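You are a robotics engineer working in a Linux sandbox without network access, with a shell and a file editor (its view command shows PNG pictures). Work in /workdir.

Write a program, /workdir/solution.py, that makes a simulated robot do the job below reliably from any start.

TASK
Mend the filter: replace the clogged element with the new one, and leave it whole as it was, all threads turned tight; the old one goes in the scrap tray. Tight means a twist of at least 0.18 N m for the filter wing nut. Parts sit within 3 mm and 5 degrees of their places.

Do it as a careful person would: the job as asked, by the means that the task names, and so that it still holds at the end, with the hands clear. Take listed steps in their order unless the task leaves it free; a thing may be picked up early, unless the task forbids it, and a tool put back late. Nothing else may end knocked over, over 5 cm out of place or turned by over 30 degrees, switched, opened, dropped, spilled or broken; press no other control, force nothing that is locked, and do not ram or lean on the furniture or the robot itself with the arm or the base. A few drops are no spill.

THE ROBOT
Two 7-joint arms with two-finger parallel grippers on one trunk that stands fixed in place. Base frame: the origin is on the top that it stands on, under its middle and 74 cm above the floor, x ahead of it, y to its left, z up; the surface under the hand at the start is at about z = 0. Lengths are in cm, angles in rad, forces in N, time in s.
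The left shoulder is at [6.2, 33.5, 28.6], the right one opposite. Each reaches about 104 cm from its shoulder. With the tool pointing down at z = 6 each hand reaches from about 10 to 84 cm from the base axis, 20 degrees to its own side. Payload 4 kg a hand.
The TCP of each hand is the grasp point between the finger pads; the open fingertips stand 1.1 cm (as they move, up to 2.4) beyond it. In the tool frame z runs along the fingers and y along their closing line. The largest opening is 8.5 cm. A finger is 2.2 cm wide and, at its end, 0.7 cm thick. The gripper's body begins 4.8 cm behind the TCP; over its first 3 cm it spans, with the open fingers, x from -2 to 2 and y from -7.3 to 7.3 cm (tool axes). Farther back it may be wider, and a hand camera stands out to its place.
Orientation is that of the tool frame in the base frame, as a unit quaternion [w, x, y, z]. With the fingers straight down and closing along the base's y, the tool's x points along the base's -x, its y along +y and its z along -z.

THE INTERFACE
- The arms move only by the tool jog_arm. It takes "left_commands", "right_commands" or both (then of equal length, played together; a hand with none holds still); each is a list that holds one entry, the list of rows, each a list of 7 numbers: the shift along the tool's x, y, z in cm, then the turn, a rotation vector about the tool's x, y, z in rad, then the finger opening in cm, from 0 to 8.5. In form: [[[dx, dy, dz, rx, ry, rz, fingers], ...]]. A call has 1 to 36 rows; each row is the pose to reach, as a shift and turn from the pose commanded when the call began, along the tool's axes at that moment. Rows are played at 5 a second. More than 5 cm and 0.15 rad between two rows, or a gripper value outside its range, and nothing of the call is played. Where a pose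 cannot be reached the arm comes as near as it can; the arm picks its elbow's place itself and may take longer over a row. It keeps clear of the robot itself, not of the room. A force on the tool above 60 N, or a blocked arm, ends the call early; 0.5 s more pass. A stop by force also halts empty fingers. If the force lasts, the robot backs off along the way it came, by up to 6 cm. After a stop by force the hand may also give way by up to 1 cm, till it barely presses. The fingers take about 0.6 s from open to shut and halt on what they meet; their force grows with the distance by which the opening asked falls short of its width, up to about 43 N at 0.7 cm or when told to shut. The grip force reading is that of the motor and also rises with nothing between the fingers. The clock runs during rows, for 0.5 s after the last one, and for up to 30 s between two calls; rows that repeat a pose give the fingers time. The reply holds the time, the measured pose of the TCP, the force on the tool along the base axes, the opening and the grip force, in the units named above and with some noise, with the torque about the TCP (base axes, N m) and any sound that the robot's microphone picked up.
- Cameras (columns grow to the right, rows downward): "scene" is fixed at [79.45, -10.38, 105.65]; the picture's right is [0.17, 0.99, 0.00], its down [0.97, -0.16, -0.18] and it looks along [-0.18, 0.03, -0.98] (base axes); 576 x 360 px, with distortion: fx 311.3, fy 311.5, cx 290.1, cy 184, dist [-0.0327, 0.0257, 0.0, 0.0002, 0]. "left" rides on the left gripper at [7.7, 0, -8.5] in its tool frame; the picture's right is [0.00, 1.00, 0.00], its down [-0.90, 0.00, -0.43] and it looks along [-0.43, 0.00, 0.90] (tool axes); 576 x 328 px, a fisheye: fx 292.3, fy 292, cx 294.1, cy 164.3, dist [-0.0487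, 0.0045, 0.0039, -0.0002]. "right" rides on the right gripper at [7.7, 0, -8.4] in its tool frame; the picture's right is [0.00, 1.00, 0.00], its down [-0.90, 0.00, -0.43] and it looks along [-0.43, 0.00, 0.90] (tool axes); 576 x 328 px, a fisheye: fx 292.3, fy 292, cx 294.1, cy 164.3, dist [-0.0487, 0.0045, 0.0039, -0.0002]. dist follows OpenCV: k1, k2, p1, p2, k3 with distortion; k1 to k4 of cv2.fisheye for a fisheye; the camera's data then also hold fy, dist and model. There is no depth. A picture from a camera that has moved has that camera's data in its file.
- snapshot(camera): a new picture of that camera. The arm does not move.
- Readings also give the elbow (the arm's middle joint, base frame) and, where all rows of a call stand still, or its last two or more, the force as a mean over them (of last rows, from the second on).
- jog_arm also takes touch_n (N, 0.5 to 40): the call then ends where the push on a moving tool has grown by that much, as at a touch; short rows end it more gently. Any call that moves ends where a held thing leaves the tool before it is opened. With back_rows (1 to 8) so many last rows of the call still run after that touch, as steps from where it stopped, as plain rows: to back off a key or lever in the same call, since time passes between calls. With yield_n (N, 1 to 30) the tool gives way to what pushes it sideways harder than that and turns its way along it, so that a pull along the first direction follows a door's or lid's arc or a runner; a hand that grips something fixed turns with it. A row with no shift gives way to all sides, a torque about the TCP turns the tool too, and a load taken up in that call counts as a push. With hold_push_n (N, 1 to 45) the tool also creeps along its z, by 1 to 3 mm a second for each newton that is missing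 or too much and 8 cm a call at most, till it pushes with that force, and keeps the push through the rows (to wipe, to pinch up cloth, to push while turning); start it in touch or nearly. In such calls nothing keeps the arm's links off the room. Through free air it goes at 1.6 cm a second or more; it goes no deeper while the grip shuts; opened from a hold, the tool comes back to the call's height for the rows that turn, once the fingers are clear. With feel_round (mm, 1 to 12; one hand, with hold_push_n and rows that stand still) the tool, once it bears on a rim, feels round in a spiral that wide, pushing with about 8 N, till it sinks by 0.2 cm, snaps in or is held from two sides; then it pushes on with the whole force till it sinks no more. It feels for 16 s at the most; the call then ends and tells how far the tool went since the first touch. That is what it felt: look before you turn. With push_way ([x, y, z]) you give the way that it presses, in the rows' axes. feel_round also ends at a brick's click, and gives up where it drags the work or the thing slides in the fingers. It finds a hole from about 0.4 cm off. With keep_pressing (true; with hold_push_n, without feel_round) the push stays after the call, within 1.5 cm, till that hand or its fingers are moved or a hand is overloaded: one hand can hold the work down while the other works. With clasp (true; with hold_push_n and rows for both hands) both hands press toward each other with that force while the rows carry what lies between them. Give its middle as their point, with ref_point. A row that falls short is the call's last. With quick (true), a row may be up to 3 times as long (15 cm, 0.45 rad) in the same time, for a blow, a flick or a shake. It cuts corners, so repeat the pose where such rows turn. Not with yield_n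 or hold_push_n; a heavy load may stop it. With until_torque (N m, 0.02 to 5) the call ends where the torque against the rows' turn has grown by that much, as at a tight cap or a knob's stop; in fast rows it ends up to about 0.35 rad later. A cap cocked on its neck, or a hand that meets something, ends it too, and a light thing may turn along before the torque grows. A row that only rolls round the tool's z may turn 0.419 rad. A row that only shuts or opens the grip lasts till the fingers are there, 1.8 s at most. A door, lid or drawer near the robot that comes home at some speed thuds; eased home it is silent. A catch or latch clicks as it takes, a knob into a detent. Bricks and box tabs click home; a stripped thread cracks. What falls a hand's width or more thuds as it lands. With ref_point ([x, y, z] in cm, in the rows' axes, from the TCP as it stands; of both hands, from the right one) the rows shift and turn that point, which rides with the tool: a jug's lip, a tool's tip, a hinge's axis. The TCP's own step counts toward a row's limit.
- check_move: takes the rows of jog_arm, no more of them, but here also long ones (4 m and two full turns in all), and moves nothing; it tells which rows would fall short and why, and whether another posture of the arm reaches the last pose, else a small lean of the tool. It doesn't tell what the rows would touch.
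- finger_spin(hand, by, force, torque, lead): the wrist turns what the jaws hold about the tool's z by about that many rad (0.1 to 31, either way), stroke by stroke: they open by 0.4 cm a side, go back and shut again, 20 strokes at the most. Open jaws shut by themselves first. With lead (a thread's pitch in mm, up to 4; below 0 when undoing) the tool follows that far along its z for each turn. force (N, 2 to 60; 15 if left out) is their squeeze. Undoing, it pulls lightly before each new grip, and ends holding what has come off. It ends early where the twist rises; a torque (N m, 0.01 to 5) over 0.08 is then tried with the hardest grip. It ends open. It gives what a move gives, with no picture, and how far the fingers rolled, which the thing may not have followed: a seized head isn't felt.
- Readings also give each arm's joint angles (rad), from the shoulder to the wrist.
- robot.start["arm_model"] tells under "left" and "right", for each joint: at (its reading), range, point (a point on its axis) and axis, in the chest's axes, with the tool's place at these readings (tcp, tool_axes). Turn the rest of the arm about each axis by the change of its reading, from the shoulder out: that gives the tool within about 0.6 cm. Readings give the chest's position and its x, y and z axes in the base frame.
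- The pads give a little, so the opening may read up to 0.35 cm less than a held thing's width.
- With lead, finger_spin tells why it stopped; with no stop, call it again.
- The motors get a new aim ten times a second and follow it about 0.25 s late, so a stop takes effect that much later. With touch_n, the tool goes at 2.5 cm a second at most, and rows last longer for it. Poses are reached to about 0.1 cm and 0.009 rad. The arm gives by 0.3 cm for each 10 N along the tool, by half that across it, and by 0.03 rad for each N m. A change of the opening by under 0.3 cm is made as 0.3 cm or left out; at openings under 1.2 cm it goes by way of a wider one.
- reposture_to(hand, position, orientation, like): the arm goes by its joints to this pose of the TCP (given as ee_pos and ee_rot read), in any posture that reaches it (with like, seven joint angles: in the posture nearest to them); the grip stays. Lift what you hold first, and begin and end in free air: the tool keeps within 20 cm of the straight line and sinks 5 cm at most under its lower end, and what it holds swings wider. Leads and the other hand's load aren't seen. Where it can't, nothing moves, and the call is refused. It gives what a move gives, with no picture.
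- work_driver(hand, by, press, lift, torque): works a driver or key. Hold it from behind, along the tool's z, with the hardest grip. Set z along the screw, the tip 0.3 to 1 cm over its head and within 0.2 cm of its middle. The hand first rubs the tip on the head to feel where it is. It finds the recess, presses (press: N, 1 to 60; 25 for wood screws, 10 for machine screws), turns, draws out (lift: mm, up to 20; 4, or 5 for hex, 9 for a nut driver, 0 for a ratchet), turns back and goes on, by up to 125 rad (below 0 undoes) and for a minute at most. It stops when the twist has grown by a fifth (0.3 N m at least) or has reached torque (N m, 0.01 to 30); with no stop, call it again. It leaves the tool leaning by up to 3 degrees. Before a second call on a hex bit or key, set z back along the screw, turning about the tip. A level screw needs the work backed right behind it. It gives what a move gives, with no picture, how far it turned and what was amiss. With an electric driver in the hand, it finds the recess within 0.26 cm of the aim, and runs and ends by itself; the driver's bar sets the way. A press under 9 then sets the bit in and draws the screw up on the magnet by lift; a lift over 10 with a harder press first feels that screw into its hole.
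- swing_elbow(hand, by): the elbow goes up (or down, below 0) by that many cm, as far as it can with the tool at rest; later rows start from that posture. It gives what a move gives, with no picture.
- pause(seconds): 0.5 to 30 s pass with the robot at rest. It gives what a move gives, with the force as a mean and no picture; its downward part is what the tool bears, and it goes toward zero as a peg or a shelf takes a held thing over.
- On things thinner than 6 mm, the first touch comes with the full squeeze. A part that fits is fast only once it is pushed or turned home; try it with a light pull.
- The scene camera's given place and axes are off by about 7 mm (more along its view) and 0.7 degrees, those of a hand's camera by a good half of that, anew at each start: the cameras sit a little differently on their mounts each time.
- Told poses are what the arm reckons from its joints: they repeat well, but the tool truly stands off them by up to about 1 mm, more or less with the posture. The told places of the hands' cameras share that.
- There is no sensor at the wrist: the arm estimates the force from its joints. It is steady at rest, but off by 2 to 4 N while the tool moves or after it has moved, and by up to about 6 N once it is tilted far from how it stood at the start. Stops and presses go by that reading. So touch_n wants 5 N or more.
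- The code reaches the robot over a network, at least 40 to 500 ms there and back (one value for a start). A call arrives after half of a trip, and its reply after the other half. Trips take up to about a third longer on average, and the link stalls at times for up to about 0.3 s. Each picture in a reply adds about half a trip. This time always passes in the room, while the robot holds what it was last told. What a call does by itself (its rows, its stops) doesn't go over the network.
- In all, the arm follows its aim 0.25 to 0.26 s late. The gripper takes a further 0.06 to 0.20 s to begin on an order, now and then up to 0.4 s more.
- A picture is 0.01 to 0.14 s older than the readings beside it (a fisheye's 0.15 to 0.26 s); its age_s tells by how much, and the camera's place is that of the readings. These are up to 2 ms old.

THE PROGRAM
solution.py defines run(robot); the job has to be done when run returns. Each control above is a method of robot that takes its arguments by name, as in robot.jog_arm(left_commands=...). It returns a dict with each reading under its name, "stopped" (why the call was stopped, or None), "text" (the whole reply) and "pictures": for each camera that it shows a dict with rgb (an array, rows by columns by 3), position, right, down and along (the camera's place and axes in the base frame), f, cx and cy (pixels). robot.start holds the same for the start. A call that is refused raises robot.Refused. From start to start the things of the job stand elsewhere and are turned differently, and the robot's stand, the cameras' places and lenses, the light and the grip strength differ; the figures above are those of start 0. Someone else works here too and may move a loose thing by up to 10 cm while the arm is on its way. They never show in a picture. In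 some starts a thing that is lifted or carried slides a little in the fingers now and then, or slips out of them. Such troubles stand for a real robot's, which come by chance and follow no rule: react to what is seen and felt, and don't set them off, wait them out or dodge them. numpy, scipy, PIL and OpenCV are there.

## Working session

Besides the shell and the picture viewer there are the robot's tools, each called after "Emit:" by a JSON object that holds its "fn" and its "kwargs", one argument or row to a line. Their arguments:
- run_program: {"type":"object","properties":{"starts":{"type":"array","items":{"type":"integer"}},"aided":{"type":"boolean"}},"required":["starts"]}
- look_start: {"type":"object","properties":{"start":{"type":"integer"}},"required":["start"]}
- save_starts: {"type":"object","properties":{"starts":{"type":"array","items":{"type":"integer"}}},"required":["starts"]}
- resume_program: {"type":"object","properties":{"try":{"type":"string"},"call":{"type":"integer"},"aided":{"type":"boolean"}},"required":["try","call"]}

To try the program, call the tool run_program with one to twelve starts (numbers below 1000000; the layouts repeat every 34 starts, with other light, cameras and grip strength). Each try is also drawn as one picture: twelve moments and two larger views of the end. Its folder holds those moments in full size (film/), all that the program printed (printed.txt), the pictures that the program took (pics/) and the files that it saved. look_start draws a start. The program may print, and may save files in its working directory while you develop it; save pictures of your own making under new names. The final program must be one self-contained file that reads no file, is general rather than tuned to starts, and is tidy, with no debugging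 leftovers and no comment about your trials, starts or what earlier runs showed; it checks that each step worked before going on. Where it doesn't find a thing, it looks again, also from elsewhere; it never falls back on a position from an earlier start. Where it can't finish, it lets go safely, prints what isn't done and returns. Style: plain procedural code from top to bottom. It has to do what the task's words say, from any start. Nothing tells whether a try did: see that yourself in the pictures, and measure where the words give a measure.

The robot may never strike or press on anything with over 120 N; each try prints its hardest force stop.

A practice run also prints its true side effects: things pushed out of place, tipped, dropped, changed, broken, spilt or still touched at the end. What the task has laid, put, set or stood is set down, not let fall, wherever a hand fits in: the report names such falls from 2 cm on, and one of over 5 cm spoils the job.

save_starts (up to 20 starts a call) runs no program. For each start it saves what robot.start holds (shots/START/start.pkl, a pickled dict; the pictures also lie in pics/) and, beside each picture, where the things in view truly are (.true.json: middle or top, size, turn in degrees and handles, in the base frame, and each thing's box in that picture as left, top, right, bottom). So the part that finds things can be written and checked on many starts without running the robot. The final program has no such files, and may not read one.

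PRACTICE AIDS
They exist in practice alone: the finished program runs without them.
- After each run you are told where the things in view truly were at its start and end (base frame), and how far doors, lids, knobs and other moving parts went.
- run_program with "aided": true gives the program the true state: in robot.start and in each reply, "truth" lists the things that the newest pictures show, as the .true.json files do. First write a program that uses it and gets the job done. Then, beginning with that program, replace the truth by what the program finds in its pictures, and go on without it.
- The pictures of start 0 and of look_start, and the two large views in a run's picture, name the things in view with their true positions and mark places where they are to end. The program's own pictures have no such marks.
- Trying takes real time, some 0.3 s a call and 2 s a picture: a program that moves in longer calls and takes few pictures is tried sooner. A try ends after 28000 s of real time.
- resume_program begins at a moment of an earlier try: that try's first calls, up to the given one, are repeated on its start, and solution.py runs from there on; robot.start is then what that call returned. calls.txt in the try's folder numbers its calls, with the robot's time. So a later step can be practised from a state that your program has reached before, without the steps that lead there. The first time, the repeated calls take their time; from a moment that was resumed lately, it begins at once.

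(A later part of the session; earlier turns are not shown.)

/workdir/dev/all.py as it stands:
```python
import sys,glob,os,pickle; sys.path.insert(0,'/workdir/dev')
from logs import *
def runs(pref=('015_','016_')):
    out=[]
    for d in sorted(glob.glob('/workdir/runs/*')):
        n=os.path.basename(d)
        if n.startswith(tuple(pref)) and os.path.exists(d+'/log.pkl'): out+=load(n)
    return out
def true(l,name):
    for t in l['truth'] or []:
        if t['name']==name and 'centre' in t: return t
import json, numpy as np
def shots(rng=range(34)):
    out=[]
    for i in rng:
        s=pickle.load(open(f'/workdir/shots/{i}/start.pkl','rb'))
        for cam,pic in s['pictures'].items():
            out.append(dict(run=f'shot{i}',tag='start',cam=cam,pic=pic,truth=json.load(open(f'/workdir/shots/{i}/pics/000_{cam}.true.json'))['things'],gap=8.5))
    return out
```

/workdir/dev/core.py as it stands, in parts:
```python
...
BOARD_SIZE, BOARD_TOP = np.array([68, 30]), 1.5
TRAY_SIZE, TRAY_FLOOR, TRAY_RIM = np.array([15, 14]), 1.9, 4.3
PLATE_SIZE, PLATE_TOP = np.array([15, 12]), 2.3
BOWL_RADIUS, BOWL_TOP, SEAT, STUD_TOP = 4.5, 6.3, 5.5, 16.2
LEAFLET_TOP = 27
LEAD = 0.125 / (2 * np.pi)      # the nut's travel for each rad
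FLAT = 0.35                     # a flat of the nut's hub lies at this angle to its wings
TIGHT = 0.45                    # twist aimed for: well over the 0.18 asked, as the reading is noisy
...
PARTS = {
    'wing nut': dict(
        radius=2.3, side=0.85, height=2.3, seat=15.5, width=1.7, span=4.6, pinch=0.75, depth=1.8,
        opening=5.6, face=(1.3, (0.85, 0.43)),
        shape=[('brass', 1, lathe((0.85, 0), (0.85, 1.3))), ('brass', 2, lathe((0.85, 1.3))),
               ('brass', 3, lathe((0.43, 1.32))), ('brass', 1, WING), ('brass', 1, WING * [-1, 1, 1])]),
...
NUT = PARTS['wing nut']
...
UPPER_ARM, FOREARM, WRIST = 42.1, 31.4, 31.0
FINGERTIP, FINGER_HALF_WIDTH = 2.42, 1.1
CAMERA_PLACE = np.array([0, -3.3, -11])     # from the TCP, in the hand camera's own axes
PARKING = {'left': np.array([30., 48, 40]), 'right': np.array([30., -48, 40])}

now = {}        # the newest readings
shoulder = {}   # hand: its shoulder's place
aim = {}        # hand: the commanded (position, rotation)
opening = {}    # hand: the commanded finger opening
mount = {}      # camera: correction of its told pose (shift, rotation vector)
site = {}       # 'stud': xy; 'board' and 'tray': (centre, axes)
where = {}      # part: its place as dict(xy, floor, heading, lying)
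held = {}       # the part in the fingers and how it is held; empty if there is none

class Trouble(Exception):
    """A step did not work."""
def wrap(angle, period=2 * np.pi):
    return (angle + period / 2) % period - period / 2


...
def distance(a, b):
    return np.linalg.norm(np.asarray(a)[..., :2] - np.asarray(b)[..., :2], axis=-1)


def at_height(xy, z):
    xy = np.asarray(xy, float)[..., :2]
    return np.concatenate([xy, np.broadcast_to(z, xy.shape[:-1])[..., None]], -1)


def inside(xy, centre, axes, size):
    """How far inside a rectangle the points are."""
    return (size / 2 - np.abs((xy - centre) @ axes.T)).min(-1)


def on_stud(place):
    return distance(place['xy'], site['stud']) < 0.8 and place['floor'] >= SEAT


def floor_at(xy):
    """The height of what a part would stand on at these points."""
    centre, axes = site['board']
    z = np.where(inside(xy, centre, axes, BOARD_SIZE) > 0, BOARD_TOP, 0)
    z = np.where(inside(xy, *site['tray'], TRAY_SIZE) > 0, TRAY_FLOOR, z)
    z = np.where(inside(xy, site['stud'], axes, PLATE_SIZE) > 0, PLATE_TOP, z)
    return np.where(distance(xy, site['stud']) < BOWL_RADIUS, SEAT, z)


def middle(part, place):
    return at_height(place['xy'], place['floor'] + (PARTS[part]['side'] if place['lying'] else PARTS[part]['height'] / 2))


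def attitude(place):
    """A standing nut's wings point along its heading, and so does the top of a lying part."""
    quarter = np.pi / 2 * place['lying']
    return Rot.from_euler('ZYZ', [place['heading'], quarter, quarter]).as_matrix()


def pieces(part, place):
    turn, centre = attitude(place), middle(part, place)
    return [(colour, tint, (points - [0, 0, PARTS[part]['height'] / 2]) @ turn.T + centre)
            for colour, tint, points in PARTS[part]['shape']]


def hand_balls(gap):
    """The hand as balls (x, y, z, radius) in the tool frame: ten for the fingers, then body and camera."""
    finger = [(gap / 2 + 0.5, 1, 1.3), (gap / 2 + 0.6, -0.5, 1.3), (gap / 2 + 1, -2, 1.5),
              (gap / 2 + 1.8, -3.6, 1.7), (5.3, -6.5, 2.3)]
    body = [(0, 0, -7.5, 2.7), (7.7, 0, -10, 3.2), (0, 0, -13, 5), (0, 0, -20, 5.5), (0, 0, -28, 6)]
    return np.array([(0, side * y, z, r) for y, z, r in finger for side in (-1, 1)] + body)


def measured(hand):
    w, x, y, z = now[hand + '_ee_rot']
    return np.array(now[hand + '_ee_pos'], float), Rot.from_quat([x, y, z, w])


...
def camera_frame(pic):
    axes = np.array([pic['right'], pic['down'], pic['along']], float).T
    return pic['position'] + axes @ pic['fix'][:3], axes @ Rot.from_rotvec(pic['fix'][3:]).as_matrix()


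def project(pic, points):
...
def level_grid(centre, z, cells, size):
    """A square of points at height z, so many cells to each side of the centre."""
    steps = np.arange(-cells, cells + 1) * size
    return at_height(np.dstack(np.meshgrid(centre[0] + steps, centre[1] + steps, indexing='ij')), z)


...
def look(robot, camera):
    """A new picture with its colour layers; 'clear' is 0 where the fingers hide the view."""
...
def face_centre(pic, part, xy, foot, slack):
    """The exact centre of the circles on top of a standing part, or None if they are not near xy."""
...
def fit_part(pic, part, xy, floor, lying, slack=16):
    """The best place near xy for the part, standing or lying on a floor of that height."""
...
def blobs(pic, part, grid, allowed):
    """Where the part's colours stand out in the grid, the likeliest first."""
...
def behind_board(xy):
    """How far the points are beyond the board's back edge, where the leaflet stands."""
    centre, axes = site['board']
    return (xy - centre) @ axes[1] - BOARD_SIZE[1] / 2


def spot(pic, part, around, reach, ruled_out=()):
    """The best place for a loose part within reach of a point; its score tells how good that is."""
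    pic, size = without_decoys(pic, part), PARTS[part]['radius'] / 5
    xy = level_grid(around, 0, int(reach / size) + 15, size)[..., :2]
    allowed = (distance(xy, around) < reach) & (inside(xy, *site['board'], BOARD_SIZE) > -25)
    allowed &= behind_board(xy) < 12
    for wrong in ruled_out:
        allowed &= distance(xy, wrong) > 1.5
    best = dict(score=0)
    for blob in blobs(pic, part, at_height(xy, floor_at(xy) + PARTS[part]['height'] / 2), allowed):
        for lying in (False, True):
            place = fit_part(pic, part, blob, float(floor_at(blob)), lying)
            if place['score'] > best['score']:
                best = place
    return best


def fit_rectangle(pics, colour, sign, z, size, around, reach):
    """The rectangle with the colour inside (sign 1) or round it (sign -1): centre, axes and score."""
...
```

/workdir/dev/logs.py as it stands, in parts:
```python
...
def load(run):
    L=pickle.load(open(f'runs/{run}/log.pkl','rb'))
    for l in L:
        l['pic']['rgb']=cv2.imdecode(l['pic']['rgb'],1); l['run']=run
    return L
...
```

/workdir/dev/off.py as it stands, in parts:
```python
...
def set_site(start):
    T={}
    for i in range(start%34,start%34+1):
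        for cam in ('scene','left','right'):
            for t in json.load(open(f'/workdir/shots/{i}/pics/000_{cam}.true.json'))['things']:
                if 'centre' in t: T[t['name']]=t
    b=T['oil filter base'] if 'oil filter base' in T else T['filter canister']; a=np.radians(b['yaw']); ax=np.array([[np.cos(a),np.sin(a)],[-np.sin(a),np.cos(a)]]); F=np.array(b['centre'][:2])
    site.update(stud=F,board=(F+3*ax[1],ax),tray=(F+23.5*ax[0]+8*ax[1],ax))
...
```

```bash
cd /workdir; cp dev/core.py dev/core_half.py; python - <<'E'
s=open('dev/core.py').read()

s=s.replace("""def spot(pic, part, around, reach, ruled_out=()):
    \"\"\"The best place for a loose part within reach of a point; its score tells how good that is.\"\"\"""",
"""def spot(pic, part, around, reach, misses=()):
    \"\"\"The best place for a loose part within reach of a point, but not where it was missed twice.\"\"\"""")
s=s.replace("""    for wrong in ruled_out:
        allowed &= distance(xy, wrong) > 1.5
""","")
s=s.replace("""            if place['score'] > best['score']:
""","""            if place['score'] > best['score'] and sum(distance(place['xy'], miss) < 1.5 for miss in misses) < 2:
""")
s=s.replace("radius=2.3, side=0.85, height=2.3, seat=15.5,","radius=2.3, side=0.85, height=2.3, seat=16.15,")
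s=s.replace("BOWL_RADIUS, BOWL_TOP, SEAT, STUD_TOP = 4.5, 6.3, 5.5, 16.2","""PORTS_SIZE, PORTS_TOP = np.array([14.5, 2]), 5
BOWL_RADIUS, BOWL_TOP = 4.5, 6.3
SEAT, CANISTER_TOP, STUD_TOP = 5.5, 15.5, 16.2""")
s=s.replace("PARKING = {'left': np.array([30., 48, 40]), 'right': np.array([30., -48, 40])}","PARKING = {'left': np.array([36., 56, 36]), 'right': np.array([36., -56, 36])}\nUP = np.array([0., 0, 1])")
s=s.replace("""where = {}      # part: its place as dict(xy, floor, heading, lying)
""","""where = {}      # part: its place as dict(xy, floor, heading, lying); 'lost' if it must be searched for
blocked = []    # spots on the board where a part would not go down
""")
s=s.replace("""def floor_at(xy):""","""def stud_place(part):
    return dict(xy=site['stud'], floor=PARTS[part]['seat'], heading=0, lying=False)


def floor_at(xy):""")
s=s.replace("""def hand_balls(gap):""","""def outline(part, place):
    return np.vstack([points for _, _, points in pieces(part, place)])


def hand_balls(gap):""")

s+='''

# ---------------------------------------------------------------- planning

def pose(yaw, lean):
    """The tool's rotation: pointing down, then leaning so that its camera comes on top."""
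    return Rot.from_euler('ZY', [yaw, np.pi + lean])


def easy_yaw(hand, xy):
    """The yaw that leaves the wrist in the middle of its range."""
    return np.arctan2(xy[1] - shoulder[hand][1], xy[0] - shoulder[hand][0]) + np.pi


def within_reach(hand, tcp, yaw, lean):
    """The nearest TCP at the same height that the arm reaches with some room to spare."""
    wrist = tcp - WRIST * pose(yaw, lean).apply(UP) - shoulder[hand]
    out = np.hypot(*wrist[:2])
    near, far = np.sqrt(np.clip(np.square([27, 71.5]) - wrist[2] ** 2, 20 ** 2, 66 ** 2))
    return tcp + at_height(wrist * (np.clip(out, near, far) / out - 1), 0)


def strain(hand, tcp, yaw, lean):
    """How near the wrist's joints come to their limits with the elbow up; over 1 is too near."""
    if distance(within_reach(hand, tcp, yaw, lean), tcp) > 0.01:
        return np.inf
    x, y, z = pose(yaw, lean).as_matrix().T
    wrist = tcp - WRIST * z - shoulder[hand]
    span = np.linalg.norm(wrist)
    side = np.cross(UP, wrist) / np.hypot(*wrist[:2])
    drop = np.arccos((FOREARM ** 2 + span ** 2 - UPPER_ARM ** 2) / (2 * FOREARM * span))
    forearm = Rot.from_rotvec(side * drop).apply(wrist / span)
    swivel = np.arctan2(z @ side, z @ np.cross(side, forearm))
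    spin = np.arctan2(forearm @ y, forearm @ x)
    return max(abs(swivel) / 2, abs(spin) / 2.7, 0.25 / np.arccos(forearm @ z))


def clearance(part, tcp, yaw, lean, gap):
    """The least distance between the hand at this pose and everything but the part."""
    balls = hand_balls(gap)
    points = tcp + pose(yaw, lean).apply(balls[:, :3])
    xy, z, stud, axes = points[:, :2], points[:, 2], site['stud'], site['board'][1]
    blocks = [(distance(xy, stud) - 0.5, STUD_TOP), (distance(xy, stud) - BOWL_RADIUS, BOWL_TOP),
              (-inside(xy, stud, axes, PORTS_SIZE), PORTS_TOP), (-inside(xy, stud, axes, PLATE_SIZE), PLATE_TOP),
              (abs(inside(xy, *site['tray'], TRAY_SIZE) - 0.3) - 0.3, TRAY_RIM),
              (0.9 * (2 + z / 2 - behind_board(xy)), LEAFLET_TOP),
              (np.where(np.arange(len(z)) < 10, np.inf, 0), BOARD_TOP)]
    for other, place in where.items():
        if other != part:
            hull = outline(other, place)
            blocks.append((distance(xy, place['xy']) - distance(hull, place['xy']).max(), hull[:, 2].max()))
    return min((np.hypot(np.maximum(beside, 0), np.maximum(z - top, 0)) - balls[:, 3]).min() for beside, top in blocks)


def ways_to_grip(part, place, easy):
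    """Each as (place, yaw, lean, upright); upright is the lean at which the held part stands, or nearly."""
    if place['lying']:
        ends = [place] if part in ('wing nut', 'canister') else [place, dict(place, heading=place['heading'] + np.pi)]
        leans = [(np.pi, 0, 1.15), (np.pi, -0.4, 1.15), (np.pi, -0.7, 0.87), (0, 0.4, -0.75), (0, 0.8, -0.75)]
        return [(end, end['heading'] + flip, lean, upright) for end in ends for flip, lean, upright in leans]
    yaws = place['heading'] - FLAT + np.array([0, np.pi]) if part == 'wing nut' else easy + 0.4 * np.arange(-6, 7)
    leans = [0] if on_stud(place) else [0, 0.15, 0.3, 0.45, 0.6, -0.3]
    return [(place, yaw, lean, lean) for yaw in yaws for lean in leans]


def plan_grip(part, place):
    """The best grip: with room round the hand, the wrist at ease, and upright and left-handed if it can be."""
    spec, lying, plans = PARTS[part], place['lying'], []
    width = spec['span'] if lying else spec['width']
    gap = min(8.5, width + 2.4) if lying else spec['opening']
    for hand in ['left'] if on_stud(place) else PARKING:
        easy = easy_yaw(hand, place['xy'])
        for end, yaw, lean, upright in ways_to_grip(part, place, easy):
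            yaw = easy + wrap(yaw - easy)
            above_middle = 0.1 * spec['height'] if lying else spec['pinch'] - spec['height'] / 2
            pinch = middle(part, end) + above_middle * attitude(end)[:, 2]
            off_floor = (place['floor'] + 0.13 + FINGER_HALF_WIDTH * abs(np.sin(lean)) - pinch[2]) / np.cos(lean)
            tcp = pinch - pose(yaw, lean).apply(UP) * max(0.3 if lying else spec['depth'], FINGERTIP + off_floor)
            effort = max(strain(hand, tcp, yaw, lean), strain(hand, tcp + 6 * UP, yaw, max(lean, 0)))
            room = 1 if on_stud(place) else clearance(part, tcp, yaw, lean, gap)
            if effort < 1 and room > -1.2:
                awkward = np.pi / 2 - abs(upright - lean) if lying else abs(lean)
                cost = effort + 0.1 * abs(yaw - easy) + 3 * awkward - min(room, 1) + 0.7 * (hand == 'right')
                plans.append(dict(cost=cost, hand=hand, place=end, tcp=tcp, yaw=yaw, lean=lean,
                                  upright=upright, gap=gap, width=width))
    return min(plans, key=lambda plan: plan['cost'], default=None)


def landing(xy, floor, yaw):
    """The TCP at which the held part stands at xy on that floor."""
    turn = pose(yaw, held['upright'])
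    return at_height(xy - turn.apply(held['middle'])[:2], floor - turn.apply(held['points'])[:, 2].min())


def free_spot():
    """A roomy spot on the board for the held part, in the left hand's reach, and the yaw to set it down with."""
    part, hand, (centre, axes) = held['part'], held['hand'], site['board']
    spots = centre + np.array([(along, back) for along in range(-29, 30) for back in range(-9, 10)]) @ axes
    spots = spots[abs(distance(spots, shoulder['left']) - 48) < 15]
    room = [-inside(spots, site['stud'], axes, PLATE_SIZE), -inside(spots, *site['tray'], TRAY_SIZE) - 1]
    room += [distance(spots, where[other]['xy']) - PARTS[other]['radius'] for other in where if other != part]
    room = np.min(room + [distance(spots, xy) - 3 for xy in blocked], 0) - PARTS[part]['radius']
    merit = np.minimum(room, 6.5) - 0.03 * distance(spots, site['stud']) + 0.04 * behind_board(spots)
    for xy in [spots[i] for i in np.argsort(-merit) if room[i] > 2]:
        for yaw in easy_yaw(hand, xy) + np.array([0, 0.8, -0.8, 1.3, -1.3, 1.7, -1.7]):
            goal = landing(xy, BOARD_TOP, yaw), yaw, held['upright']
            if strain(hand, *goal) < 0.9 and clearance(part, *goal, held['gap']) > 0.5:
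                return xy, yaw
    raise Trouble(f'there is no room for the {part}')


# ---------------------------------------------------------------- moving

def stance(hand):
    """The commanded position, yaw and lean; like the wrist, the yaw counts on past a half turn."""
    position, turn = aim[hand]
    across = turn.apply([0, 1, 0])
    rough = easy_yaw(hand, position) + now[hand + '_joint angles'][6] * (1 if hand == 'right' else -1)
    yaw = rough + wrap(np.arctan2(-across[0], across[1]) - rough)
    return position, yaw, (pose(yaw, 0).inv() * turn).as_rotvec()[1]


def check_hold():
    """Notice a part that has left the fingers; near the stud it may have dropped onto it."""
    if held and now[held['hand'] + '_finger_gap'] < held['width'] - 0.7:
        part, tcp = held['part'], measured(held['hand'])[0]
        opening[held['hand']] = held['gap']
        where[part] = stud_place(part)
        if distance(tcp, site['stud']) > 7:
            where[part].update(xy=tcp[:2], lost=True)
        held.clear()
        raise Trouble(f'the {part} slipped out of the fingers')


def play(robot, hand, rows, **limits):
    """Play rows of shifts and turns; True if one of the limits, such as touch_n, stopped them."""
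    rows = np.c_[rows, np.full(len(rows), opening[hand])]
    now.update(robot.jog_arm(**{hand + '_commands': [rows.tolist()]}, **limits))
    position, turn = aim[hand]
    position, turn = position + turn.apply(rows[-1, :3]), turn * Rot.from_rotvec(rows[-1, 3:6])
    shift, twist = measured(hand)[0] - position, (turn.inv() * measured(hand)[1]).as_rotvec()
    astray = bool(now['stopped']) or np.linalg.norm(shift) > 0.8 or np.linalg.norm(twist) > 0.08
    share = 1 if astray or 'hold_push_n' in limits else 0 if limits else 0.3
    aim[hand] = position + share * shift, turn * Rot.from_rotvec(share * twist)
    check_hold()
    if astray and not limits:
        raise Trouble(f'the {hand} hand did not get where it was sent')
    return astray


def shares(count):
    """Fractions of a way in so many rows, and a row of rest at its end."""
    return np.minimum(np.arange(1, count + 2) / count, 1)


def move(robot, hand, goal, yaw=None, lean=None, step=2, **limits):
    """Go straight to a pose, by that step a row; True if one of the limits stopped the hand."""
    start, *angles = stance(hand)
    turn = np.zeros(2) if yaw is None else np.subtract([yaw, lean], angles)
    count = int(max(np.linalg.norm(goal - start) / step, np.linalg.norm(turn) / 0.11)) + 1
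    way = [(start + (goal - start) * u, pose(*(angles + turn * u))) for u in shares(count)]
    for stretch in np.array_split(np.arange(len(way)), 1 + len(way) // 26):
        position, back = aim[hand][0], aim[hand][1].inv()
        rows = [[*back.apply(way[i][0] - position), *(back * way[i][1]).as_rotvec()] for i in stretch]
        if play(robot, hand, rows, **limits):
            return True
    return False


def fingers(robot, hand, gap):
    opening[hand] = gap
    play(robot, hand, np.zeros((2, 6)))
    return now[hand + '_finger_gap']


def rise(robot, hand, z, **limits):
    """Go up to that height, drawing in toward the shoulder as far as the arm's reach demands."""
    tcp, yaw, lean = stance(hand)
    return z > tcp[2] + 0.2 and move(robot, hand, within_reach(hand, at_height(tcp, z), yaw, lean), step=1.5, **limits)


def safe_level(leans):
    """The TCP's height at which the hand, and what it holds, pass over the filter."""
    balls, levels = hand_balls(8.5), []
    for lean in leans:
        levels.append(CANISTER_TOP + NUT['height'] + 1 - (pose(0, lean).apply(balls[:, :3])[:, 2] - balls[:, 3]).min())
        if held:
            levels.append(STUD_TOP + 1 - pose(0, lean).apply(held['points'])[:, 2].min())
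    return max(levels)


def travel(robot, hand, goal, yaw, lean):
    """Go to a pose in free air: up, across and down, unless it is close by."""
    start, yaw_before, lean_before = stance(hand)
    if distance(start, goal) > 1.5 or abs(yaw - yaw_before) + abs(lean - lean_before) > 0.3:
        level = max(start[2], goal[2], safe_level(np.linspace(lean_before, lean, 5)))
        rise(robot, hand, level)
        move(robot, hand, within_reach(hand, at_height(goal, level), yaw, lean), yaw, lean)
    move(robot, hand, goal, yaw, lean)


def descend(robot, hand, tcp, beyond=0):
    """Go down to tcp, or that far beyond it, by touch; tells how far above it the hand stopped."""
    height = measured(hand)[0][2] - tcp[2]
    for _ in range(6):
        if height > 1.5:
            touched = move(robot, hand, tcp + 1.2 * UP, step=0.5, touch_n=8)
        else:
            touched = move(robot, hand, tcp - beyond * UP, step=0.12, touch_n=6)
        before, height = height, measured(hand)[0][2] - tcp[2]
        if height < 0.2 or (touched and before - height < 0.15):
            break
    return height


def park(robot, hand):
    """Take the hand out to its side, and bring the arm into its usual posture."""
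    goal = PARKING[hand]
    if distance(aim[hand][0], goal) < 2:
        return
    yaw = easy_yaw(hand, goal)
    travel(robot, hand, goal, yaw, 0)
    if np.abs(now[hand + '_joint angles'])[[2, 4]].max() > 0.8:
        usual = [(yaw - np.pi) * (1 if hand == 'right' else -1), 0.2, 0, 1.5, 0, 1.45, 0]
        now.update(robot.reposture_to(hand=hand, position=goal.tolist(), like=usual,
                                      orientation=np.roll(pose(yaw, 0).as_quat(), 1).tolist()))
        aim[hand] = measured(hand)


def make_way_for(robot, hand):
    park(robot, 'right' if hand == 'left' else 'left')


def look_down(robot, xy, z=26):
    """A picture from above xy, by the left hand unless the right one is much nearer."""
    hand = 'left' if distance(xy, shoulder['left']) < max(68, distance(xy, shoulder['right'])) else 'right'
    make_way_for(robot, hand)
    yaw, opening[hand] = easy_yaw(hand, xy), 8.5
    travel(robot, hand, within_reach(hand, at_height(xy, z), yaw, 0.3), yaw, 0.3)
    return look(robot, hand)


# ---------------------------------------------------------------- finding things

def lay_out(pics):
    """Note roughly where the filter, the board and the tray are; False unless the pictures show all three."""
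    grid = level_grid((50, 0), SEAT + 5, 70, 0.75)
    fits = [fit_part(pic, 'canister', xy, SEAT, False) for pic in pics for xy in blobs(pic, 'canister', grid, True)]
    canister = max(fits, key=lambda fit: fit['score'], default=dict(score=0))
    if canister['score'] < 0.36:
        return False
    centre, axes, board_score = fit_rectangle(pics, 'green', -1, BOARD_TOP, BOARD_SIZE, canister['xy'], 8)
    *tray, tray_score = fit_rectangle(pics, 'red', 1, 3, TRAY_SIZE, centre, 35)
    axes = axes * np.sign((tray[0] - canister['xy']) @ axes[1])
    site.update(stud=canister['xy'], board=(centre, axes), tray=tuple(tray))
    return board_score > 0.35 and tray_score > 0.45


def calibrate(robot, hand):
    """Look at the nut's hub from several sides; this corrects the hand's camera and gives the stud's place."""
    make_way_for(robot, hand)
    opening[hand], easy, sightings = NUT['opening'], easy_yaw(hand, site['stud']), []
    travel(robot, hand, within_reach(hand, at_height(site['stud'], 30), easy, 0), easy, 0)
    top = CANISTER_TOP + NUT['face'][0]
    hub = at_height(fit_part(look(robot, hand), 'canister', site['stud'], SEAT, False)['xy'], top)

    def errors(guess):
        pixels = [project(dict(pic, fix=guess[:6]), guess[6:]) - pixel for pic, pixel in sightings]
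        return np.r_[np.ravel(pixels) / 0.4, guess[:3] / 0.25, guess[3:6] / 0.005, (guess[8] - top) / 0.03]

    for z, turn in ((27, 0), (27, 1.5), (21, 1.5), (21, 0), (21, -1.5), (27, -1.5)):
        move(robot, hand, at_height(hub, z), easy + turn, 0)
        pic = look(robot, hand)
        centre = face_centre(pic, 'wing nut', hub, CANISTER_TOP, 1.8)
        if centre is not None:
            sightings.append((pic, project(pic, centre)))
            fit = least_squares(errors, np.r_[mount[hand], hub], loss='soft_l1')
            mount[hand], hub = fit.x[:6], fit.x[6:]
    if not sightings or (np.hypot(*fit.fun[:-7].reshape(-1, 2).T) < 5).sum() < 5:
        mount[hand] = np.zeros(6)
        raise Trouble(f'the {hand} camera did not get a steady view of the wing nut')
    return hub[:2]


def search(robot, part, misses=()):
    """Look for a lost part: round its last place, then all over the board, then from the scene camera."""
    last, (centre, axes) = where[part]['xy'], site['board']
    views = [centre + np.array([along, back]) @ axes for along in range(-36, 37, 12) for back in (-16, -2, 12)]
    for xy in [last] + sorted(views, key=lambda view: distance(view, last)):
        place = spot(look_down(robot, xy), part, xy, 16, misses)
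        if place['score'] > 0.3:
            return place
    for hand in PARKING:
        park(robot, hand)
    place = spot(look(robot, 'scene'), part, centre, 60, misses)
    if place['score'] < 0.3:
        raise Trouble(f'the {part} is nowhere to be seen')
    return place


def refresh(robot):
    """See from the scene camera whether somebody has moved one of the big loose parts."""
    pic = look(robot, 'scene')
    for part in ('canister', 'new element'):
        if part != held.get('part') and not on_stud(where[part]):
            place = spot(pic, part, where[part]['xy'], 13)
            if place['score'] > 0.4 and distance(place['xy'], where[part]['xy']) > 2.5:
                where[part] = place


def find_tray(robot):
    """Note where the tray is now."""
    last, pics = site['tray'][0], []
    for xy in (last, (last + site['stud']) / 2):
        pics.append(look_down(robot, xy))
        *tray, score = fit_rectangle(pics, 'red', 1, 3, TRAY_SIZE, last, 13)
        if score > 0.4:
            site['tray'] = tuple(tray)
            return
    raise Trouble('the scrap tray is not to be seen')


def hover(robot, part, plan, lean):
    """Bring the open hand over the part, high enough to clear it whether it stands or lies."""
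    place, hand = plan['place'], plan['hand']
    make_way_for(robot, hand)
    opening[hand] = plan['gap']
    top = STUD_TOP if on_stud(place) else place['floor'] + max(PARTS[part]['height'], 2 * PARTS[part]['side'])
    over = plan['tcp'] if lean == plan['lean'] else place['xy']
    travel(robot, hand, within_reach(hand, at_height(over, top + 5), plan['yaw'], lean), plan['yaw'], lean)


def close_look(robot, part, place):
    """The part's exact place, from just above where it is thought to be; None if it isn't there."""
    plan = plan_grip(part, place)
    if plan is None:
        return None
    hover(robot, part, plan, max(plan['lean'], 0))
    pic = look(robot, plan['hand'])
    if on_stud(place):
        return dict(place, heading=fit_part(pic, part, place['xy'], place['floor'], False, 6)['heading'])
    seen = spot(pic, part, place['xy'], PARTS[part]['radius'] + 2)
    if seen['score'] < 0.28:
        return None
    if 'face' in PARTS[part] and not seen['lying']:
        centre = face_centre(pic, part, seen['xy'], seen['floor'], 0.6)
        if centre is not None:
            seen['xy'] = centre[:2]
    return seen


# ---------------------------------------------------------------- taking and setting down

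def note_hold(part, plan, exact):
    """Note how the part sits in the fingers; an exact hold is one that is good enough to refit it."""
    back = pose(plan['yaw'], plan['lean']).inv()
    tips = [[side * FINGER_HALF_WIDTH, 0, FINGERTIP] for side in (-1, 1)]
    held.update(plan, part=part, exact=exact, middle=back.apply(middle(part, plan['place']) - plan['tcp']),
                points=np.vstack([back.apply(outline(part, plan['place']) - plan['tcp']), tips]))


def centre_grip(robot, part):
    """Shift the left hand's grip till the standing part is in the middle of it; False if that fails."""
    spec = PARTS[part]
    for _ in range(3):
        pic, tcp = look(robot, 'left'), measured('left')[0]
        centre = face_centre(pic, part, tcp, tcp[2] - spec['pinch'] - spec['depth'], 0.7)
        if centre is None:
            return False
        if distance(centre, tcp) < (0.1 if part == 'wing nut' else 0.18):
            return True
        fingers(robot, 'left', spec['opening'])
        move(robot, 'left', at_height(centre, tcp[2]), step=0.3)
        fingers(robot, 'left', 0)
    return False


def grip(robot, part, place):
    """Grip the part and lift it a little; False if the fingers don't meet what they should."""
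    plan = plan_grip(part, place)
    if plan is None:
        return False
    hand = plan['hand']
    hover(robot, part, plan, plan['lean'])
    over = aim[hand][0]
    if descend(robot, hand, plan['tcp']) < 1.5 and abs(fingers(robot, hand, 0) - plan['width']) < 0.45:
        plain = hand == 'left' and plan['lean'] == 0 and not place['lying']
        note_hold(part, plan, plain and (part == 'spring' or on_stud(place) or centre_grip(robot, part)))
        tcp = aim[hand][0]
        if not rise(robot, hand, tcp[2] + 2.5, touch_n=15):
            return True
        held.clear()
        descend(robot, hand, tcp)
    fingers(robot, hand, plan['gap'])
    move(robot, hand, over, step=1)
    return False


def take(robot, part):
    """Get the part into a hand, wherever it is now."""
    misses = []
    for _ in range(14):
        if held:
            return
        if where[part].get('lost'):
            where[part] = search(robot, part, misses)
        place = where[part]
        seen = close_look(robot, part, place)
        if seen and (distance(seen['xy'], place['xy']) > 1.2 or seen['lying'] != place['lying']):
            where[part] = seen
        elif not (seen and grip(robot, part, seen)):
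            misses.append(place['xy'])
            where[part] = dict(place, lost=True)
    if not held:
        raise Trouble(f'the {part} could not be picked up')


def lower(robot, xy, floor, yaw):
    """Carry the held part over xy and lower it by touch; False if it meets something too early."""
    hand, tcp = held['hand'], landing(xy, floor, yaw)
    free = STUD_TOP + 1 if distance(xy, site['stud']) < 1 else floor + 3.5
    travel(robot, hand, tcp + (free - floor) * UP, yaw, held['upright'])
    if descend(robot, hand, tcp, 1) > 0.9:
        return False
    where[held['part']] = dict(xy=xy, floor=floor, lying=False,
                               heading=held['place']['heading'] + yaw - held['yaw'])
    return True


def release(robot):
    hand, gap = held['hand'], held['gap']
    held.clear()
    fingers(robot, hand, gap)
    rise(robot, hand, safe_level([stance(hand)[2]]))


def set_aside(robot, part):
    """Stand the part on a free spot of the board."""
    take(robot, part)
    refresh(robot)
    xy, yaw = free_spot()
    if not lower(robot, xy, BOARD_TOP, yaw):
        blocked.append(xy)
        raise Trouble(f'something is in the way of the {part}')
    release(robot)


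def take_exactly(robot, part):
    """Get the part upright and centred into the left hand, by way of the board if need be."""
    for _ in range(3):
        take(robot, part)
        if held['exact']:
            return
        set_aside(robot, part)
    raise Trouble(f'the {part} does not sit well in the fingers')


# ---------------------------------------------------------------- the wing nut

def roll(robot, by, step=0.35, **limits):
    """Turn the left hand anticlockwise about the stud; with the fingers shut it follows the thread."""
    climb = by * LEAD * (opening['left'] == 0)
    return play(robot, 'left', np.outer(shares(int(abs(by) / step) + 1), [0, 0, -climb, 0, 0, -by]), **limits)


def nut_tcp(foot):
    return at_height(site['stud'], foot + NUT['pinch'] + NUT['depth'])


def shut_on_nut(robot):
    if abs(fingers(robot, 'left', 0) - NUT['width']) > 0.45:
        raise Trouble('the fingers did not meet the hub of the wing nut')


def grip_nut(robot, way):
    """Grip the nut on the stud so that the fingers bear on its wings; way is 1 to undo it, -1 to tighten it."""
    make_way_for(robot, 'left')
    opening['left'], easy = NUT['opening'], easy_yaw('left', site['stud'])
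    travel(robot, 'left', at_height(site['stud'], 22), easy, 0)
    heading = fit_part(look(robot, 'left'), 'wing nut', site['stud'], CANISTER_TOP, False, 8)['heading']
    start = easy - 0.4 * way
    move(robot, 'left', at_height(site['stud'], 22), start + wrap(heading + way * FLAT - start, np.pi), 0)
    if descend(robot, 'left', nut_tcp(CANISTER_TOP + 0.05)) > 0.5:
        raise Trouble('the fingers did not get round the wing nut')
    shut_on_nut(robot)


def regrip_nut(robot, way, foot):
    """Let go of the nut, go back by half a turn and grip it again."""
    fingers(robot, 'left', NUT['opening'])
    roll(robot, -way * np.pi)
    move(robot, 'left', nut_tcp(foot))
    shut_on_nut(robot)


def nut_comes_off(robot):
    """Try the nut with a light pull; if the thread holds it, go back to where the pull began."""
    tcp, z = aim['left'][0], measured('left')[0][2]
    move(robot, 'left', tcp + 0.6 * UP, step=0.15, touch_n=10)
    if measured('left')[0][2] > z + 0.3:
        return True
    move(robot, 'left', tcp, step=0.3)
    return False


def twist(robot):
    """The mean twist against tightening that the left hand bears at rest."""
    readings = [robot.pause(seconds=0.5) for _ in range(3)]
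    now.update(readings[-1])
    return np.mean([reading['left_torque'][2] for reading in readings])


# ---------------------------------------------------------------- the steps of the job

def survey(robot):
    """Find the filter, the board, the tray and the new element, and correct the cameras."""
    for hand in PARKING:
        park(robot, hand)
    pics = [look(robot, 'scene')]
    views = [(48, 25), (48, 0), (48, -30)]
    while not lay_out(pics):
        if not views:
            raise Trouble('the filter, its board and the tray are not all to be seen')
        pics.append(look_down(robot, views.pop(0), 36))
    if distance(site['stud'], shoulder['right']) < 64:
        calibrate(robot, 'right')
    shift = calibrate(robot, 'left') - site['stud']
    site.update(stud=site['stud'] + shift, **{name: (site[name][0] + shift, site[name][1]) for name in ('board', 'tray')})
    mount['scene'][:3] += at_height(shift, 0) @ camera_frame(pics[0])[1]
    where.update({part: stud_place(part) for part in PARTS if part != 'new element'})
    where['new element'] = dict(xy=site['stud'], **{}) | spot(pics[0], 'new element', site['stud'], 45)
    if where['new element']['score'] < 0.3:
        where['new element'] = search(robot, 'new element')


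def undo_nut(robot):
    """Unscrew the nut by half turns till it comes off in the fingers."""
    grip_nut(robot, 1)
    end, turned = easy_yaw('left', site['stud']) + np.pi / 2, 0
    while turned < 18 * np.pi:
        by = end - stance('left')[1]
        roll(robot, by)
        turned += by
        if turned > 8 * np.pi and nut_comes_off(robot):
            place = dict(stud_place('wing nut'), heading=end - FLAT)
            note_hold('wing nut', dict(hand='left', place=place, tcp=nut_tcp(place['floor']), yaw=end, lean=0,
                                       upright=0, gap=NUT['opening'], width=NUT['width']), False)
            return
        regrip_nut(robot, 1, min(CANISTER_TOP + turned * LEAD, NUT['seat']))
    raise Trouble('the wing nut does not come off')


def scrap(robot, part):
    """Stand the part in the tray, and see that it is there."""
    if not held:
        find_tray(robot)
    take_exactly(robot, part)
    centre = site['tray'][0]
    if not lower(robot, centre, TRAY_FLOOR, easy_yaw('left', centre)):
        raise Trouble(f'the {part} does not go down into the tray')
    release(robot)
    find_tray(robot)
    if inside(centre, *site['tray'], TRAY_SIZE) < 3:
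        raise Trouble(f'the {part} is not in the tray')


def refit(robot, part):
    """Lower the part over the stud onto its seat, and see that it sits there."""
    take_exactly(robot, part)
    stud, seat = site['stud'], PARTS[part]['seat']
    if not lower(robot, stud, seat, easy_yaw('left', stud)):
        raise Trouble(f'the {part} does not go down to its seat')
    release(robot)
    if 'face' in PARTS[part]:
        centre = face_centre(look(robot, 'left'), part, stud, seat, 0.6)
        if centre is None or distance(centre, stud) > 0.3:
            raise Trouble(f'the {part} does not sit on its seat')


def start_nut(robot):
    """Set the nut on the stud and turn it under a light push till the thread holds it."""
    take_exactly(robot, 'wing nut')
    yaw = easy_yaw('left', site['stud']) + np.pi / 2
    for attempt in range(12):
        offset = 0.07 * np.sqrt(attempt) * np.array([np.cos(2.4 * attempt), np.sin(2.4 * attempt)])
        if not lower(robot, site['stud'] + offset, NUT['seat'], yaw):
            break
        roll(robot, -np.pi, 0.2, hold_push_n=4)
        if not nut_comes_off(robot):
            site['stud'] = site['stud'] + offset
            release(robot)
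            return
    raise Trouble('the thread does not take the wing nut')


def tighten_nut(robot):
    """Run the nut down by half turns, then go on in small steps till the twist is there."""
    grip_nut(robot, -1)
    end, turned, near = easy_yaw('left', site['stud']) - np.pi / 2, 0, False
    idle = twist(robot)
    while turned < 14 * np.pi:
        if stance('left')[1] < end + 0.05:
            regrip_nut(robot, -1, CANISTER_TOP + 0.1)
        yaw = stance('left')[1]
        near = near or turned > 9 * np.pi - 0.01
        by = 0.1 if near else min(yaw - end, 9 * np.pi - turned)
        near = roll(robot, -by, until_torque=0.6) or near
        turned += max(yaw - stance('left')[1], 0.05)
        if near and now['left_torque'][2] - idle > TIGHT:
            loaded = twist(robot)
            fingers(robot, 'left', NUT['opening'])
            idle = twist(robot)
            if loaded - idle > TIGHT - 0.1:
                break
            shut_on_nut(robot)
    else:
        raise Trouble('the wing nut does not get tight')
    rise(robot, 'left', 22)
    hub = face_centre(look(robot, 'left'), 'wing nut', site['stud'], CANISTER_TOP, 0.8)
    if hub is not None and distance(hub, site['stud']) > 0.35:
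        raise Trouble('the wing nut is tight but stands too high')
    print(f'The wing nut is tight at about {loaded - idle:.2f} N m.')


def back_off(robot):
    """After a trouble: a held part is lifted and will be gripped anew; an empty hand opens and parks."""
    for hand in PARKING:
        if hand == held.get('hand'):
            held['exact'] = False
            rise(robot, hand, safe_level([stance(hand)[2]]))
        elif distance(aim[hand][0], PARKING[hand]) > 2:
            fingers(robot, hand, max(opening[hand], NUT['opening']))
            rise(robot, hand, safe_level([stance(hand)[2]]))
            park(robot, hand)


def insist(robot, attempts, step, *parts):
    """Do a step, and begin it again after each trouble; False if it never works."""
    for attempt in range(attempts):
        try:
            if attempt:
                back_off(robot)
            step(robot, *parts)
            return True
        except (Trouble, robot.Refused) as trouble:
            print(f'Trouble: {trouble}.')
    return False


def run(robot):
    now.update(robot.start)
    for hand in PARKING:
        shoulder[hand] = np.add(now['arm_model'][hand]['point'][1], now['chest position'])
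        aim[hand], opening[hand] = measured(hand), 8.5
    mount.update({camera: np.zeros(6) for camera in ('scene', 'left', 'right')})

    steps = [('find the filter', survey),
             ('undo the wing nut', undo_nut),
             ('set the wing nut aside', set_aside, 'wing nut'),
             ('set the canister aside', set_aside, 'canister'),
             ('set the spring aside', set_aside, 'spring'),
             ('put the old element in the tray', scrap, 'old element'),
             ('fit the new element', refit, 'new element'),
             ('refit the spring', refit, 'spring'),
             ('refit the canister', refit, 'canister'),
             ('start the wing nut on its thread', start_nut),
             ('tighten the wing nut', tighten_nut)]
    while steps and insist(robot, 6, *steps[0][1:]):
        print('Done:', steps.pop(0)[0])
    for what, *_ in steps:
        print('Not done:', what)
    if held:
        insist(robot, 2, set_aside, held['part'])
    insist(robot, 2, back_off)
'''
s=s.replace("dict(xy=site['stud'], **{}) | spot(pics[0], 'new element', site['stud'], 45)","{'xy': site['stud'], **spot(pics[0], 'new element', site['stud'], 45)}")
open('dev/core.py','w').write(s)
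E
cat > dev/harness.py <<'E'


# ======== dev harness
import builtins, pickle, traceback
OUT, LOG, TRUE = [], [], {}
FAULTS = {}
TNAME = {'wing nut': 'filter wing nut', 'canister': 'filter canister', 'spring': 'filter spring', 'old element': 'clogged element', 'new element': 'new element'}
def fmt(v):
    if isinstance(v, dict): return '{' + ' '.join(f'{k}={fmt(x)}' for k, x in v.items() if k not in ('points', 'place', 'middle')) + '}' if 'rgb' not in v else 'pic'
    if isinstance(v, (list, tuple, np.ndarray)): return '(' + ' '.join(fmt(x) for x in v) + ')'
    if isinstance(v, (float, np.floating)): return '%.2f' % v
    return str(v)
def log(*a): OUT.append('%6.1f ' % now.get('clock', 0) + ' '.join(fmt(x) for x in a))
def print(*a):
    log('PRINT', *a)
    if not str(a[0]).startswith('Done'): builtins.print(*a)
class Proxy:
    def __init__(s, r): s.r = r; s.start = r.start; s.Refused = r.Refused
    def __getattr__(s, name):
        def call(**kw):
            r = getattr(s.r, name)(**kw)
            for t in r.get('truth') or []:
                if 'centre' in t: TRUE[t['name']] = t
            if name == 'snapshot':
                cam = kw['camera']; h = cam if cam != 'scene' else 'left'
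                pic = dict(r['pictures'][cam]); pic['rgb'] = cv2.imencode('.png', pic['rgb'])[1]; pic['fix'] = mount[cam].copy()
                tag = '/'.join(f.name for f in traceback.extract_stack()[:-2] if f.filename == traceback.extract_stack()[-1].filename and f.name not in ('run', 'wrapped', 'insist'))
                LOG.append(dict(tag=tag, cam=cam, pic=pic, truth=r.get('truth'), tcp=r[h + '_ee_pos'], rot=r[h + '_ee_rot'], gap=r[h + '_finger_gap'], t=r['clock'],
                                site=pickle.loads(pickle.dumps(site)), where=pickle.loads(pickle.dumps(where))))
                log('  pic', len(LOG) - 1, cam, tag, r[h + '_ee_pos'], 'q', r[h + '_joint angles'])
            elif name != 'pause':
                extra = [l for l in r['text'].split('\n') if not l.startswith(('left_', 'right_', 'chest', 'clock')) and 'joints allow' not in l]
                if name != 'jog_arm' or extra:
                    h = 'right' if 'right_commands' in kw or kw.get('hand') == 'right' else 'left'
                    log('  !!', name, h, [e[:150] for e in extra], r.get(h + '_ee_pos'), 'F', r.get(h + '_wrist_force'), 'q', r.get(h + '_joint angles'))
            return r
        return call
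def spy(name):
    f = globals()[name]
    def wrapped(*a, **k):
        r = f(*a, **k)
        t = [TRUE.get(TNAME[x]) for x in a if isinstance(x, str) and x in TNAME]
        log(name, [x for x in a if not isinstance(x, Proxy)][:4] if name != 'lay_out' else site, '->', r, *(['TRUE', t[0]['centre'], np.radians(t[0]['yaw']), t[0]['tilt']] if t and t[0] else []))
        return r
    globals()[name] = wrapped
for n in ('lay_out', 'calibrate', 'spot', 'face_centre', 'plan_grip', 'free_spot', 'descend', 'nut_comes_off', 'twist', 'grip', 'fingers'): spy(n)
core_run = run
def run(robot):
    try: core_run(Proxy(robot))
    except Exception: log(traceback.format_exc()); builtins.print(traceback.format_exc()[-600:])
    finally:
        log('END', site, mount)
        open('out.txt', 'w').write('\n'.join(OUT)); pickle.dump(LOG, open('log.pkl', 'wb'))
E
cat dev/core.py dev/harness.py > solution.py; python -c "import solution"; wc -l dev/core.py
cat > /tmp/t7.py <<'E'
import sys; sys.path.insert(0,'/workdir/dev')
from off import *
shoulder.update(left=np.array([6.2,33.5,28.6]),right=np.array([6.2,-33.5,28.6]))
for i in range(34):
    set_site(i); where.clear(); held.clear(); where.update({p:stud_place(p) for p in PARTS})
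    for cam in ('scene',):
        for t in json.load(open(f'/workdir/shots/{i}/pics/000_{cam}.true.json'))['things']:
            if t['name']=='new element': where['new element']=dict(xy=np.array(t['centre'][:2]),floor=1.5,lying=False,heading=0)
    out=[]; t0=time.time()
    for p in ('wing nut','canister','spring','new element'):
        pl=plan_grip(p,where[p]); note_hold(p,pl,True); xy,yaw=free_spot()
        if p=='new element': out.append('%s lean %.2f dyaw %.1f'%(pl['hand'],pl['lean'],pl['yaw']-easy_yaw(pl['hand'],pl['tcp'])))
        where[p]=dict(xy=xy,floor=1.5,lying=False,heading=0); held.clear()
        out.append(str(np.round((xy-site['board'][0])@site['board'][1].T))+'%.1f'%(yaw-easy_yaw(pl['hand'],xy)))
    tr=at_height(site['tray'][0],8.2)
    print(i,'F %.0f/%.0f'%(distance(site['stud'],shoulder['left']),distance(site['stud'],shoulder['right'])),'tray %.0f %.2f'%(distance(tr,shoulder['left']),strain('left',tr,easy_yaw('left',tr),0)),*out,'%.1fs'%(time.time()-t0))
E
python /tmp/t7.py
```

```text
1043 dev/core.pyTraceback (most recent call last):
  File "/tmp/t7.py", line 11, in <module>
    pl=plan_grip(p,where[p]); note_hold(p,pl,True); xy,yaw=free_spot()
                                                           ~~~~~~~~~^^
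  File "/workdir/dev/core.py", line 478, in free_spot
    raise Trouble(f'there is no room for the {part}')
core.Trouble: there is no room for the new element
```

```bash
cd /workdir; sed -i 's/pl=plan_grip(p,where\[p\]); note_hold(p,pl,True); xy,yaw=free_spot()/pl=plan_grip(p,where[p]); note_hold(p,pl,True)\n        try: xy,yaw=free_spot()\n        except Trouble: out.append("NOROOM "+pl["hand"]); continue/' /tmp/t7.py; python /tmp/t7.py
```

```text
0 F 65/57 tray 46 0.34 [0. 9.]0.0 [-9.  9.]0.0 [9. 9.]0.0 NOROOM right 0.1s
1 F 43/68 tray 26 0.63 [-17.   9.]0.0 [-16.  -2.]0.0 [-0.  9.]0.0 left lean 0.15 dyaw 0.0 [8. 9.]0.0 0.1s
2 F 65/57 tray 46 0.34 [0. 9.]0.0 [-9.  9.]0.0 [9. 9.]0.0 NOROOM right 0.1s
3 F 51/51 tray 28 0.59 [0. 9.]0.0 [-9.  9.]0.0 [9. 9.]0.0 right lean 0.00 dyaw 0.0 [14. -9.]0.0 0.1s
4 F 51/79 tray 31 0.53 [-0.  9.]0.0 [9. 9.]0.0 [-9.  9.]0.0 left lean 0.15 dyaw 0.0 [14. -9.]0.0 0.1s
5 F 59/62 tray 43 0.37 [-17.   9.]0.0 [-0.  9.]0.0 [14. -9.]0.0 left lean 0.30 dyaw 0.0 [-13.   2.]0.0 0.1s
6 F 59/62 tray 43 0.37 [-17.   9.]0.0 [-0.  9.]0.0 [14. -9.]0.0 right lean 0.00 dyaw 0.0 [-13.   2.]0.0 0.1s
7 F 52/56 tray 28 0.60 [0. 9.]0.0 [-9.  9.]0.0 [9. 9.]0.0 right lean 0.00 dyaw 0.0 [14. -9.]0.0 0.1s
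8 F 47/56 tray 23 inf [-16.   9.]0.0 [-16.  -2.]0.0 [0. 9.]0.0 left lean 0.00 dyaw 0.0 [8. 9.]0.0 0.1s
9 F 65/57 tray 46 0.34 [0. 9.]0.0 [-9.  9.]0.0 [9. 9.]0.0 NOROOM right 0.1s
10 F 57/57 tray 33 0.50 [0. 9.]0.0 [9. 9.]0.0 [14. -9.]0.0 right lean 0.00 dyaw 0.0 [22. -9.]0.0 0.1s
11 F 59/62 tray 43 0.37 [-17.   9.]0.0 [-0.  9.]0.0 [14. -9.]0.0 left lean 0.30 dyaw 0.0 [-13.   2.]0.0 0.1s
12 F 57/57 tray 33 0.50 [0. 9.]0.0 [9. 9.]0.0 [14. -9.]0.0 right lean 0.30 dyaw 0.0 [22. -9.]0.0 0.1s
13 F 57/57 tray 33 0.50 [0. 9.]0.0 [9. 9.]0.0 [14. -9.]0.0 right lean 0.00 dyaw 0.0 [22. -9.]0.0 0.1s
14 F 65/57 tray 46 0.34 [0. 9.]0.0 [-9.  9.]0.0 [9. 9.]0.0 NOROOM right 0.1s
15 F 58/55 tray 39 0.41 [-17.   9.]0.0 [-0.  9.]0.0 [14. -9.]0.0 right lean 0.00 dyaw 0.0 [9. 9.]0.0 0.1s
16 F 59/62 tray 43 0.37 [-17.   9.]0.0 [-0.  9.]0.0 [14. -9.]0.0 right lean 0.00 dyaw 0.0 [-13.   2.]0.0 0.1s
17 F 57/57 tray 33 0.50 [0. 9.]0.0 [9. 9.]0.0 [14. -9.]0.0 left lean 0.15 dyaw 0.0 [22. -9.]0.0 0.1s
18 F 65/57 tray 46 0.34 [0. 9.]0.0 [-9.  9.]0.0 [9. 9.]0.0 NOROOM right 0.1s
19 F 54/69 tray 42 0.37 [-17.   9.]0.0 [-29.   9.]0.0 [-16.  -1.]0.0 left lean 0.15 dyaw 0.0 [-0.  9.]0.0 0.1s
20 F 56/52 tray 33 0.50 [0. 9.]0.0 [9. 9.]0.0 [14. -9.]0.0 left lean 0.00 dyaw 0.4 [22. -9.]0.0 0.1s
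21 F 57/57 tray 33 0.50 [0. 9.]0.0 [9. 9.]0.0 [14. -9.]0.0 left lean 0.15 dyaw 0.0 [22. -9.]0.0 0.1s
22 F 65/57 tray 46 0.34 [0. 9.]0.0 [-9.  9.]0.0 [9. 9.]0.0 NOROOM right 0.1s
23 F 57/57 tray 33 0.50 [0. 9.]0.0 [9. 9.]0.0 [14. -9.]0.0 right lean 0.15 dyaw 0.0 [22. -9.]0.0 0.1s
24 F 57/57 tray 33 0.50 [0. 9.]0.0 [9. 9.]0.0 [14. -9.]0.0 right lean 0.00 dyaw 0.0 [22. -9.]0.0 0.1s
25 F 59/62 tray 43 0.37 [-17.   9.]0.0 [-0.  9.]0.0 [14. -9.]0.0 right lean 0.00 dyaw 0.0 [-13.   2.]0.0 0.1s
26 F 58/55 tray 39 0.41 [-17.   9.]0.0 [-0.  9.]0.0 [14. -9.]0.0 right lean 0.00 dyaw 0.0 [9. 9.]0.0 0.1s
27 F 47/72 tray 30 0.55 [-0.  9.]0.0 [9. 9.]0.0 [-9.  9.]0.0 left lean 0.00 dyaw 0.0 [-16.  -3.]0.0 0.1s
28 F 65/57 tray 46 0.34 [0. 9.]0.0 [-9.  9.]0.0 [9. 9.]0.0 NOROOM right 0.1s
29 F 57/57 tray 33 0.50 [0. 9.]0.0 [9. 9.]0.0 [14. -9.]0.0 right lean 0.00 dyaw 0.0 [22. -9.]0.0 0.1s
30 F 57/57 tray 33 0.50 [0. 9.]0.0 [9. 9.]0.0 [14. -9.]0.0 right lean 0.00 dyaw 0.0 [22. -9.]0.0 0.1s
31 F 65/57 tray 46 0.34 [0. 9.]0.0 [-9.  9.]0.0 [9. 9.]0.0 NOROOM right 0.1s
32 F 47/72 tray 30 0.55 [-16.  -3.]0.0 [-0.  9.]0.0 [-10.   9.]0.0 left lean 0.00 dyaw 0.0 [9. 9.]0.0 0.1s
33 F 51/51 tray 28 0.59 [0. 9.]0.0 [-9.  9.]0.0 [9. 9.]0.0 left lean 0.15 dyaw 0.0 [14. -9.]0.0 0.1s
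```

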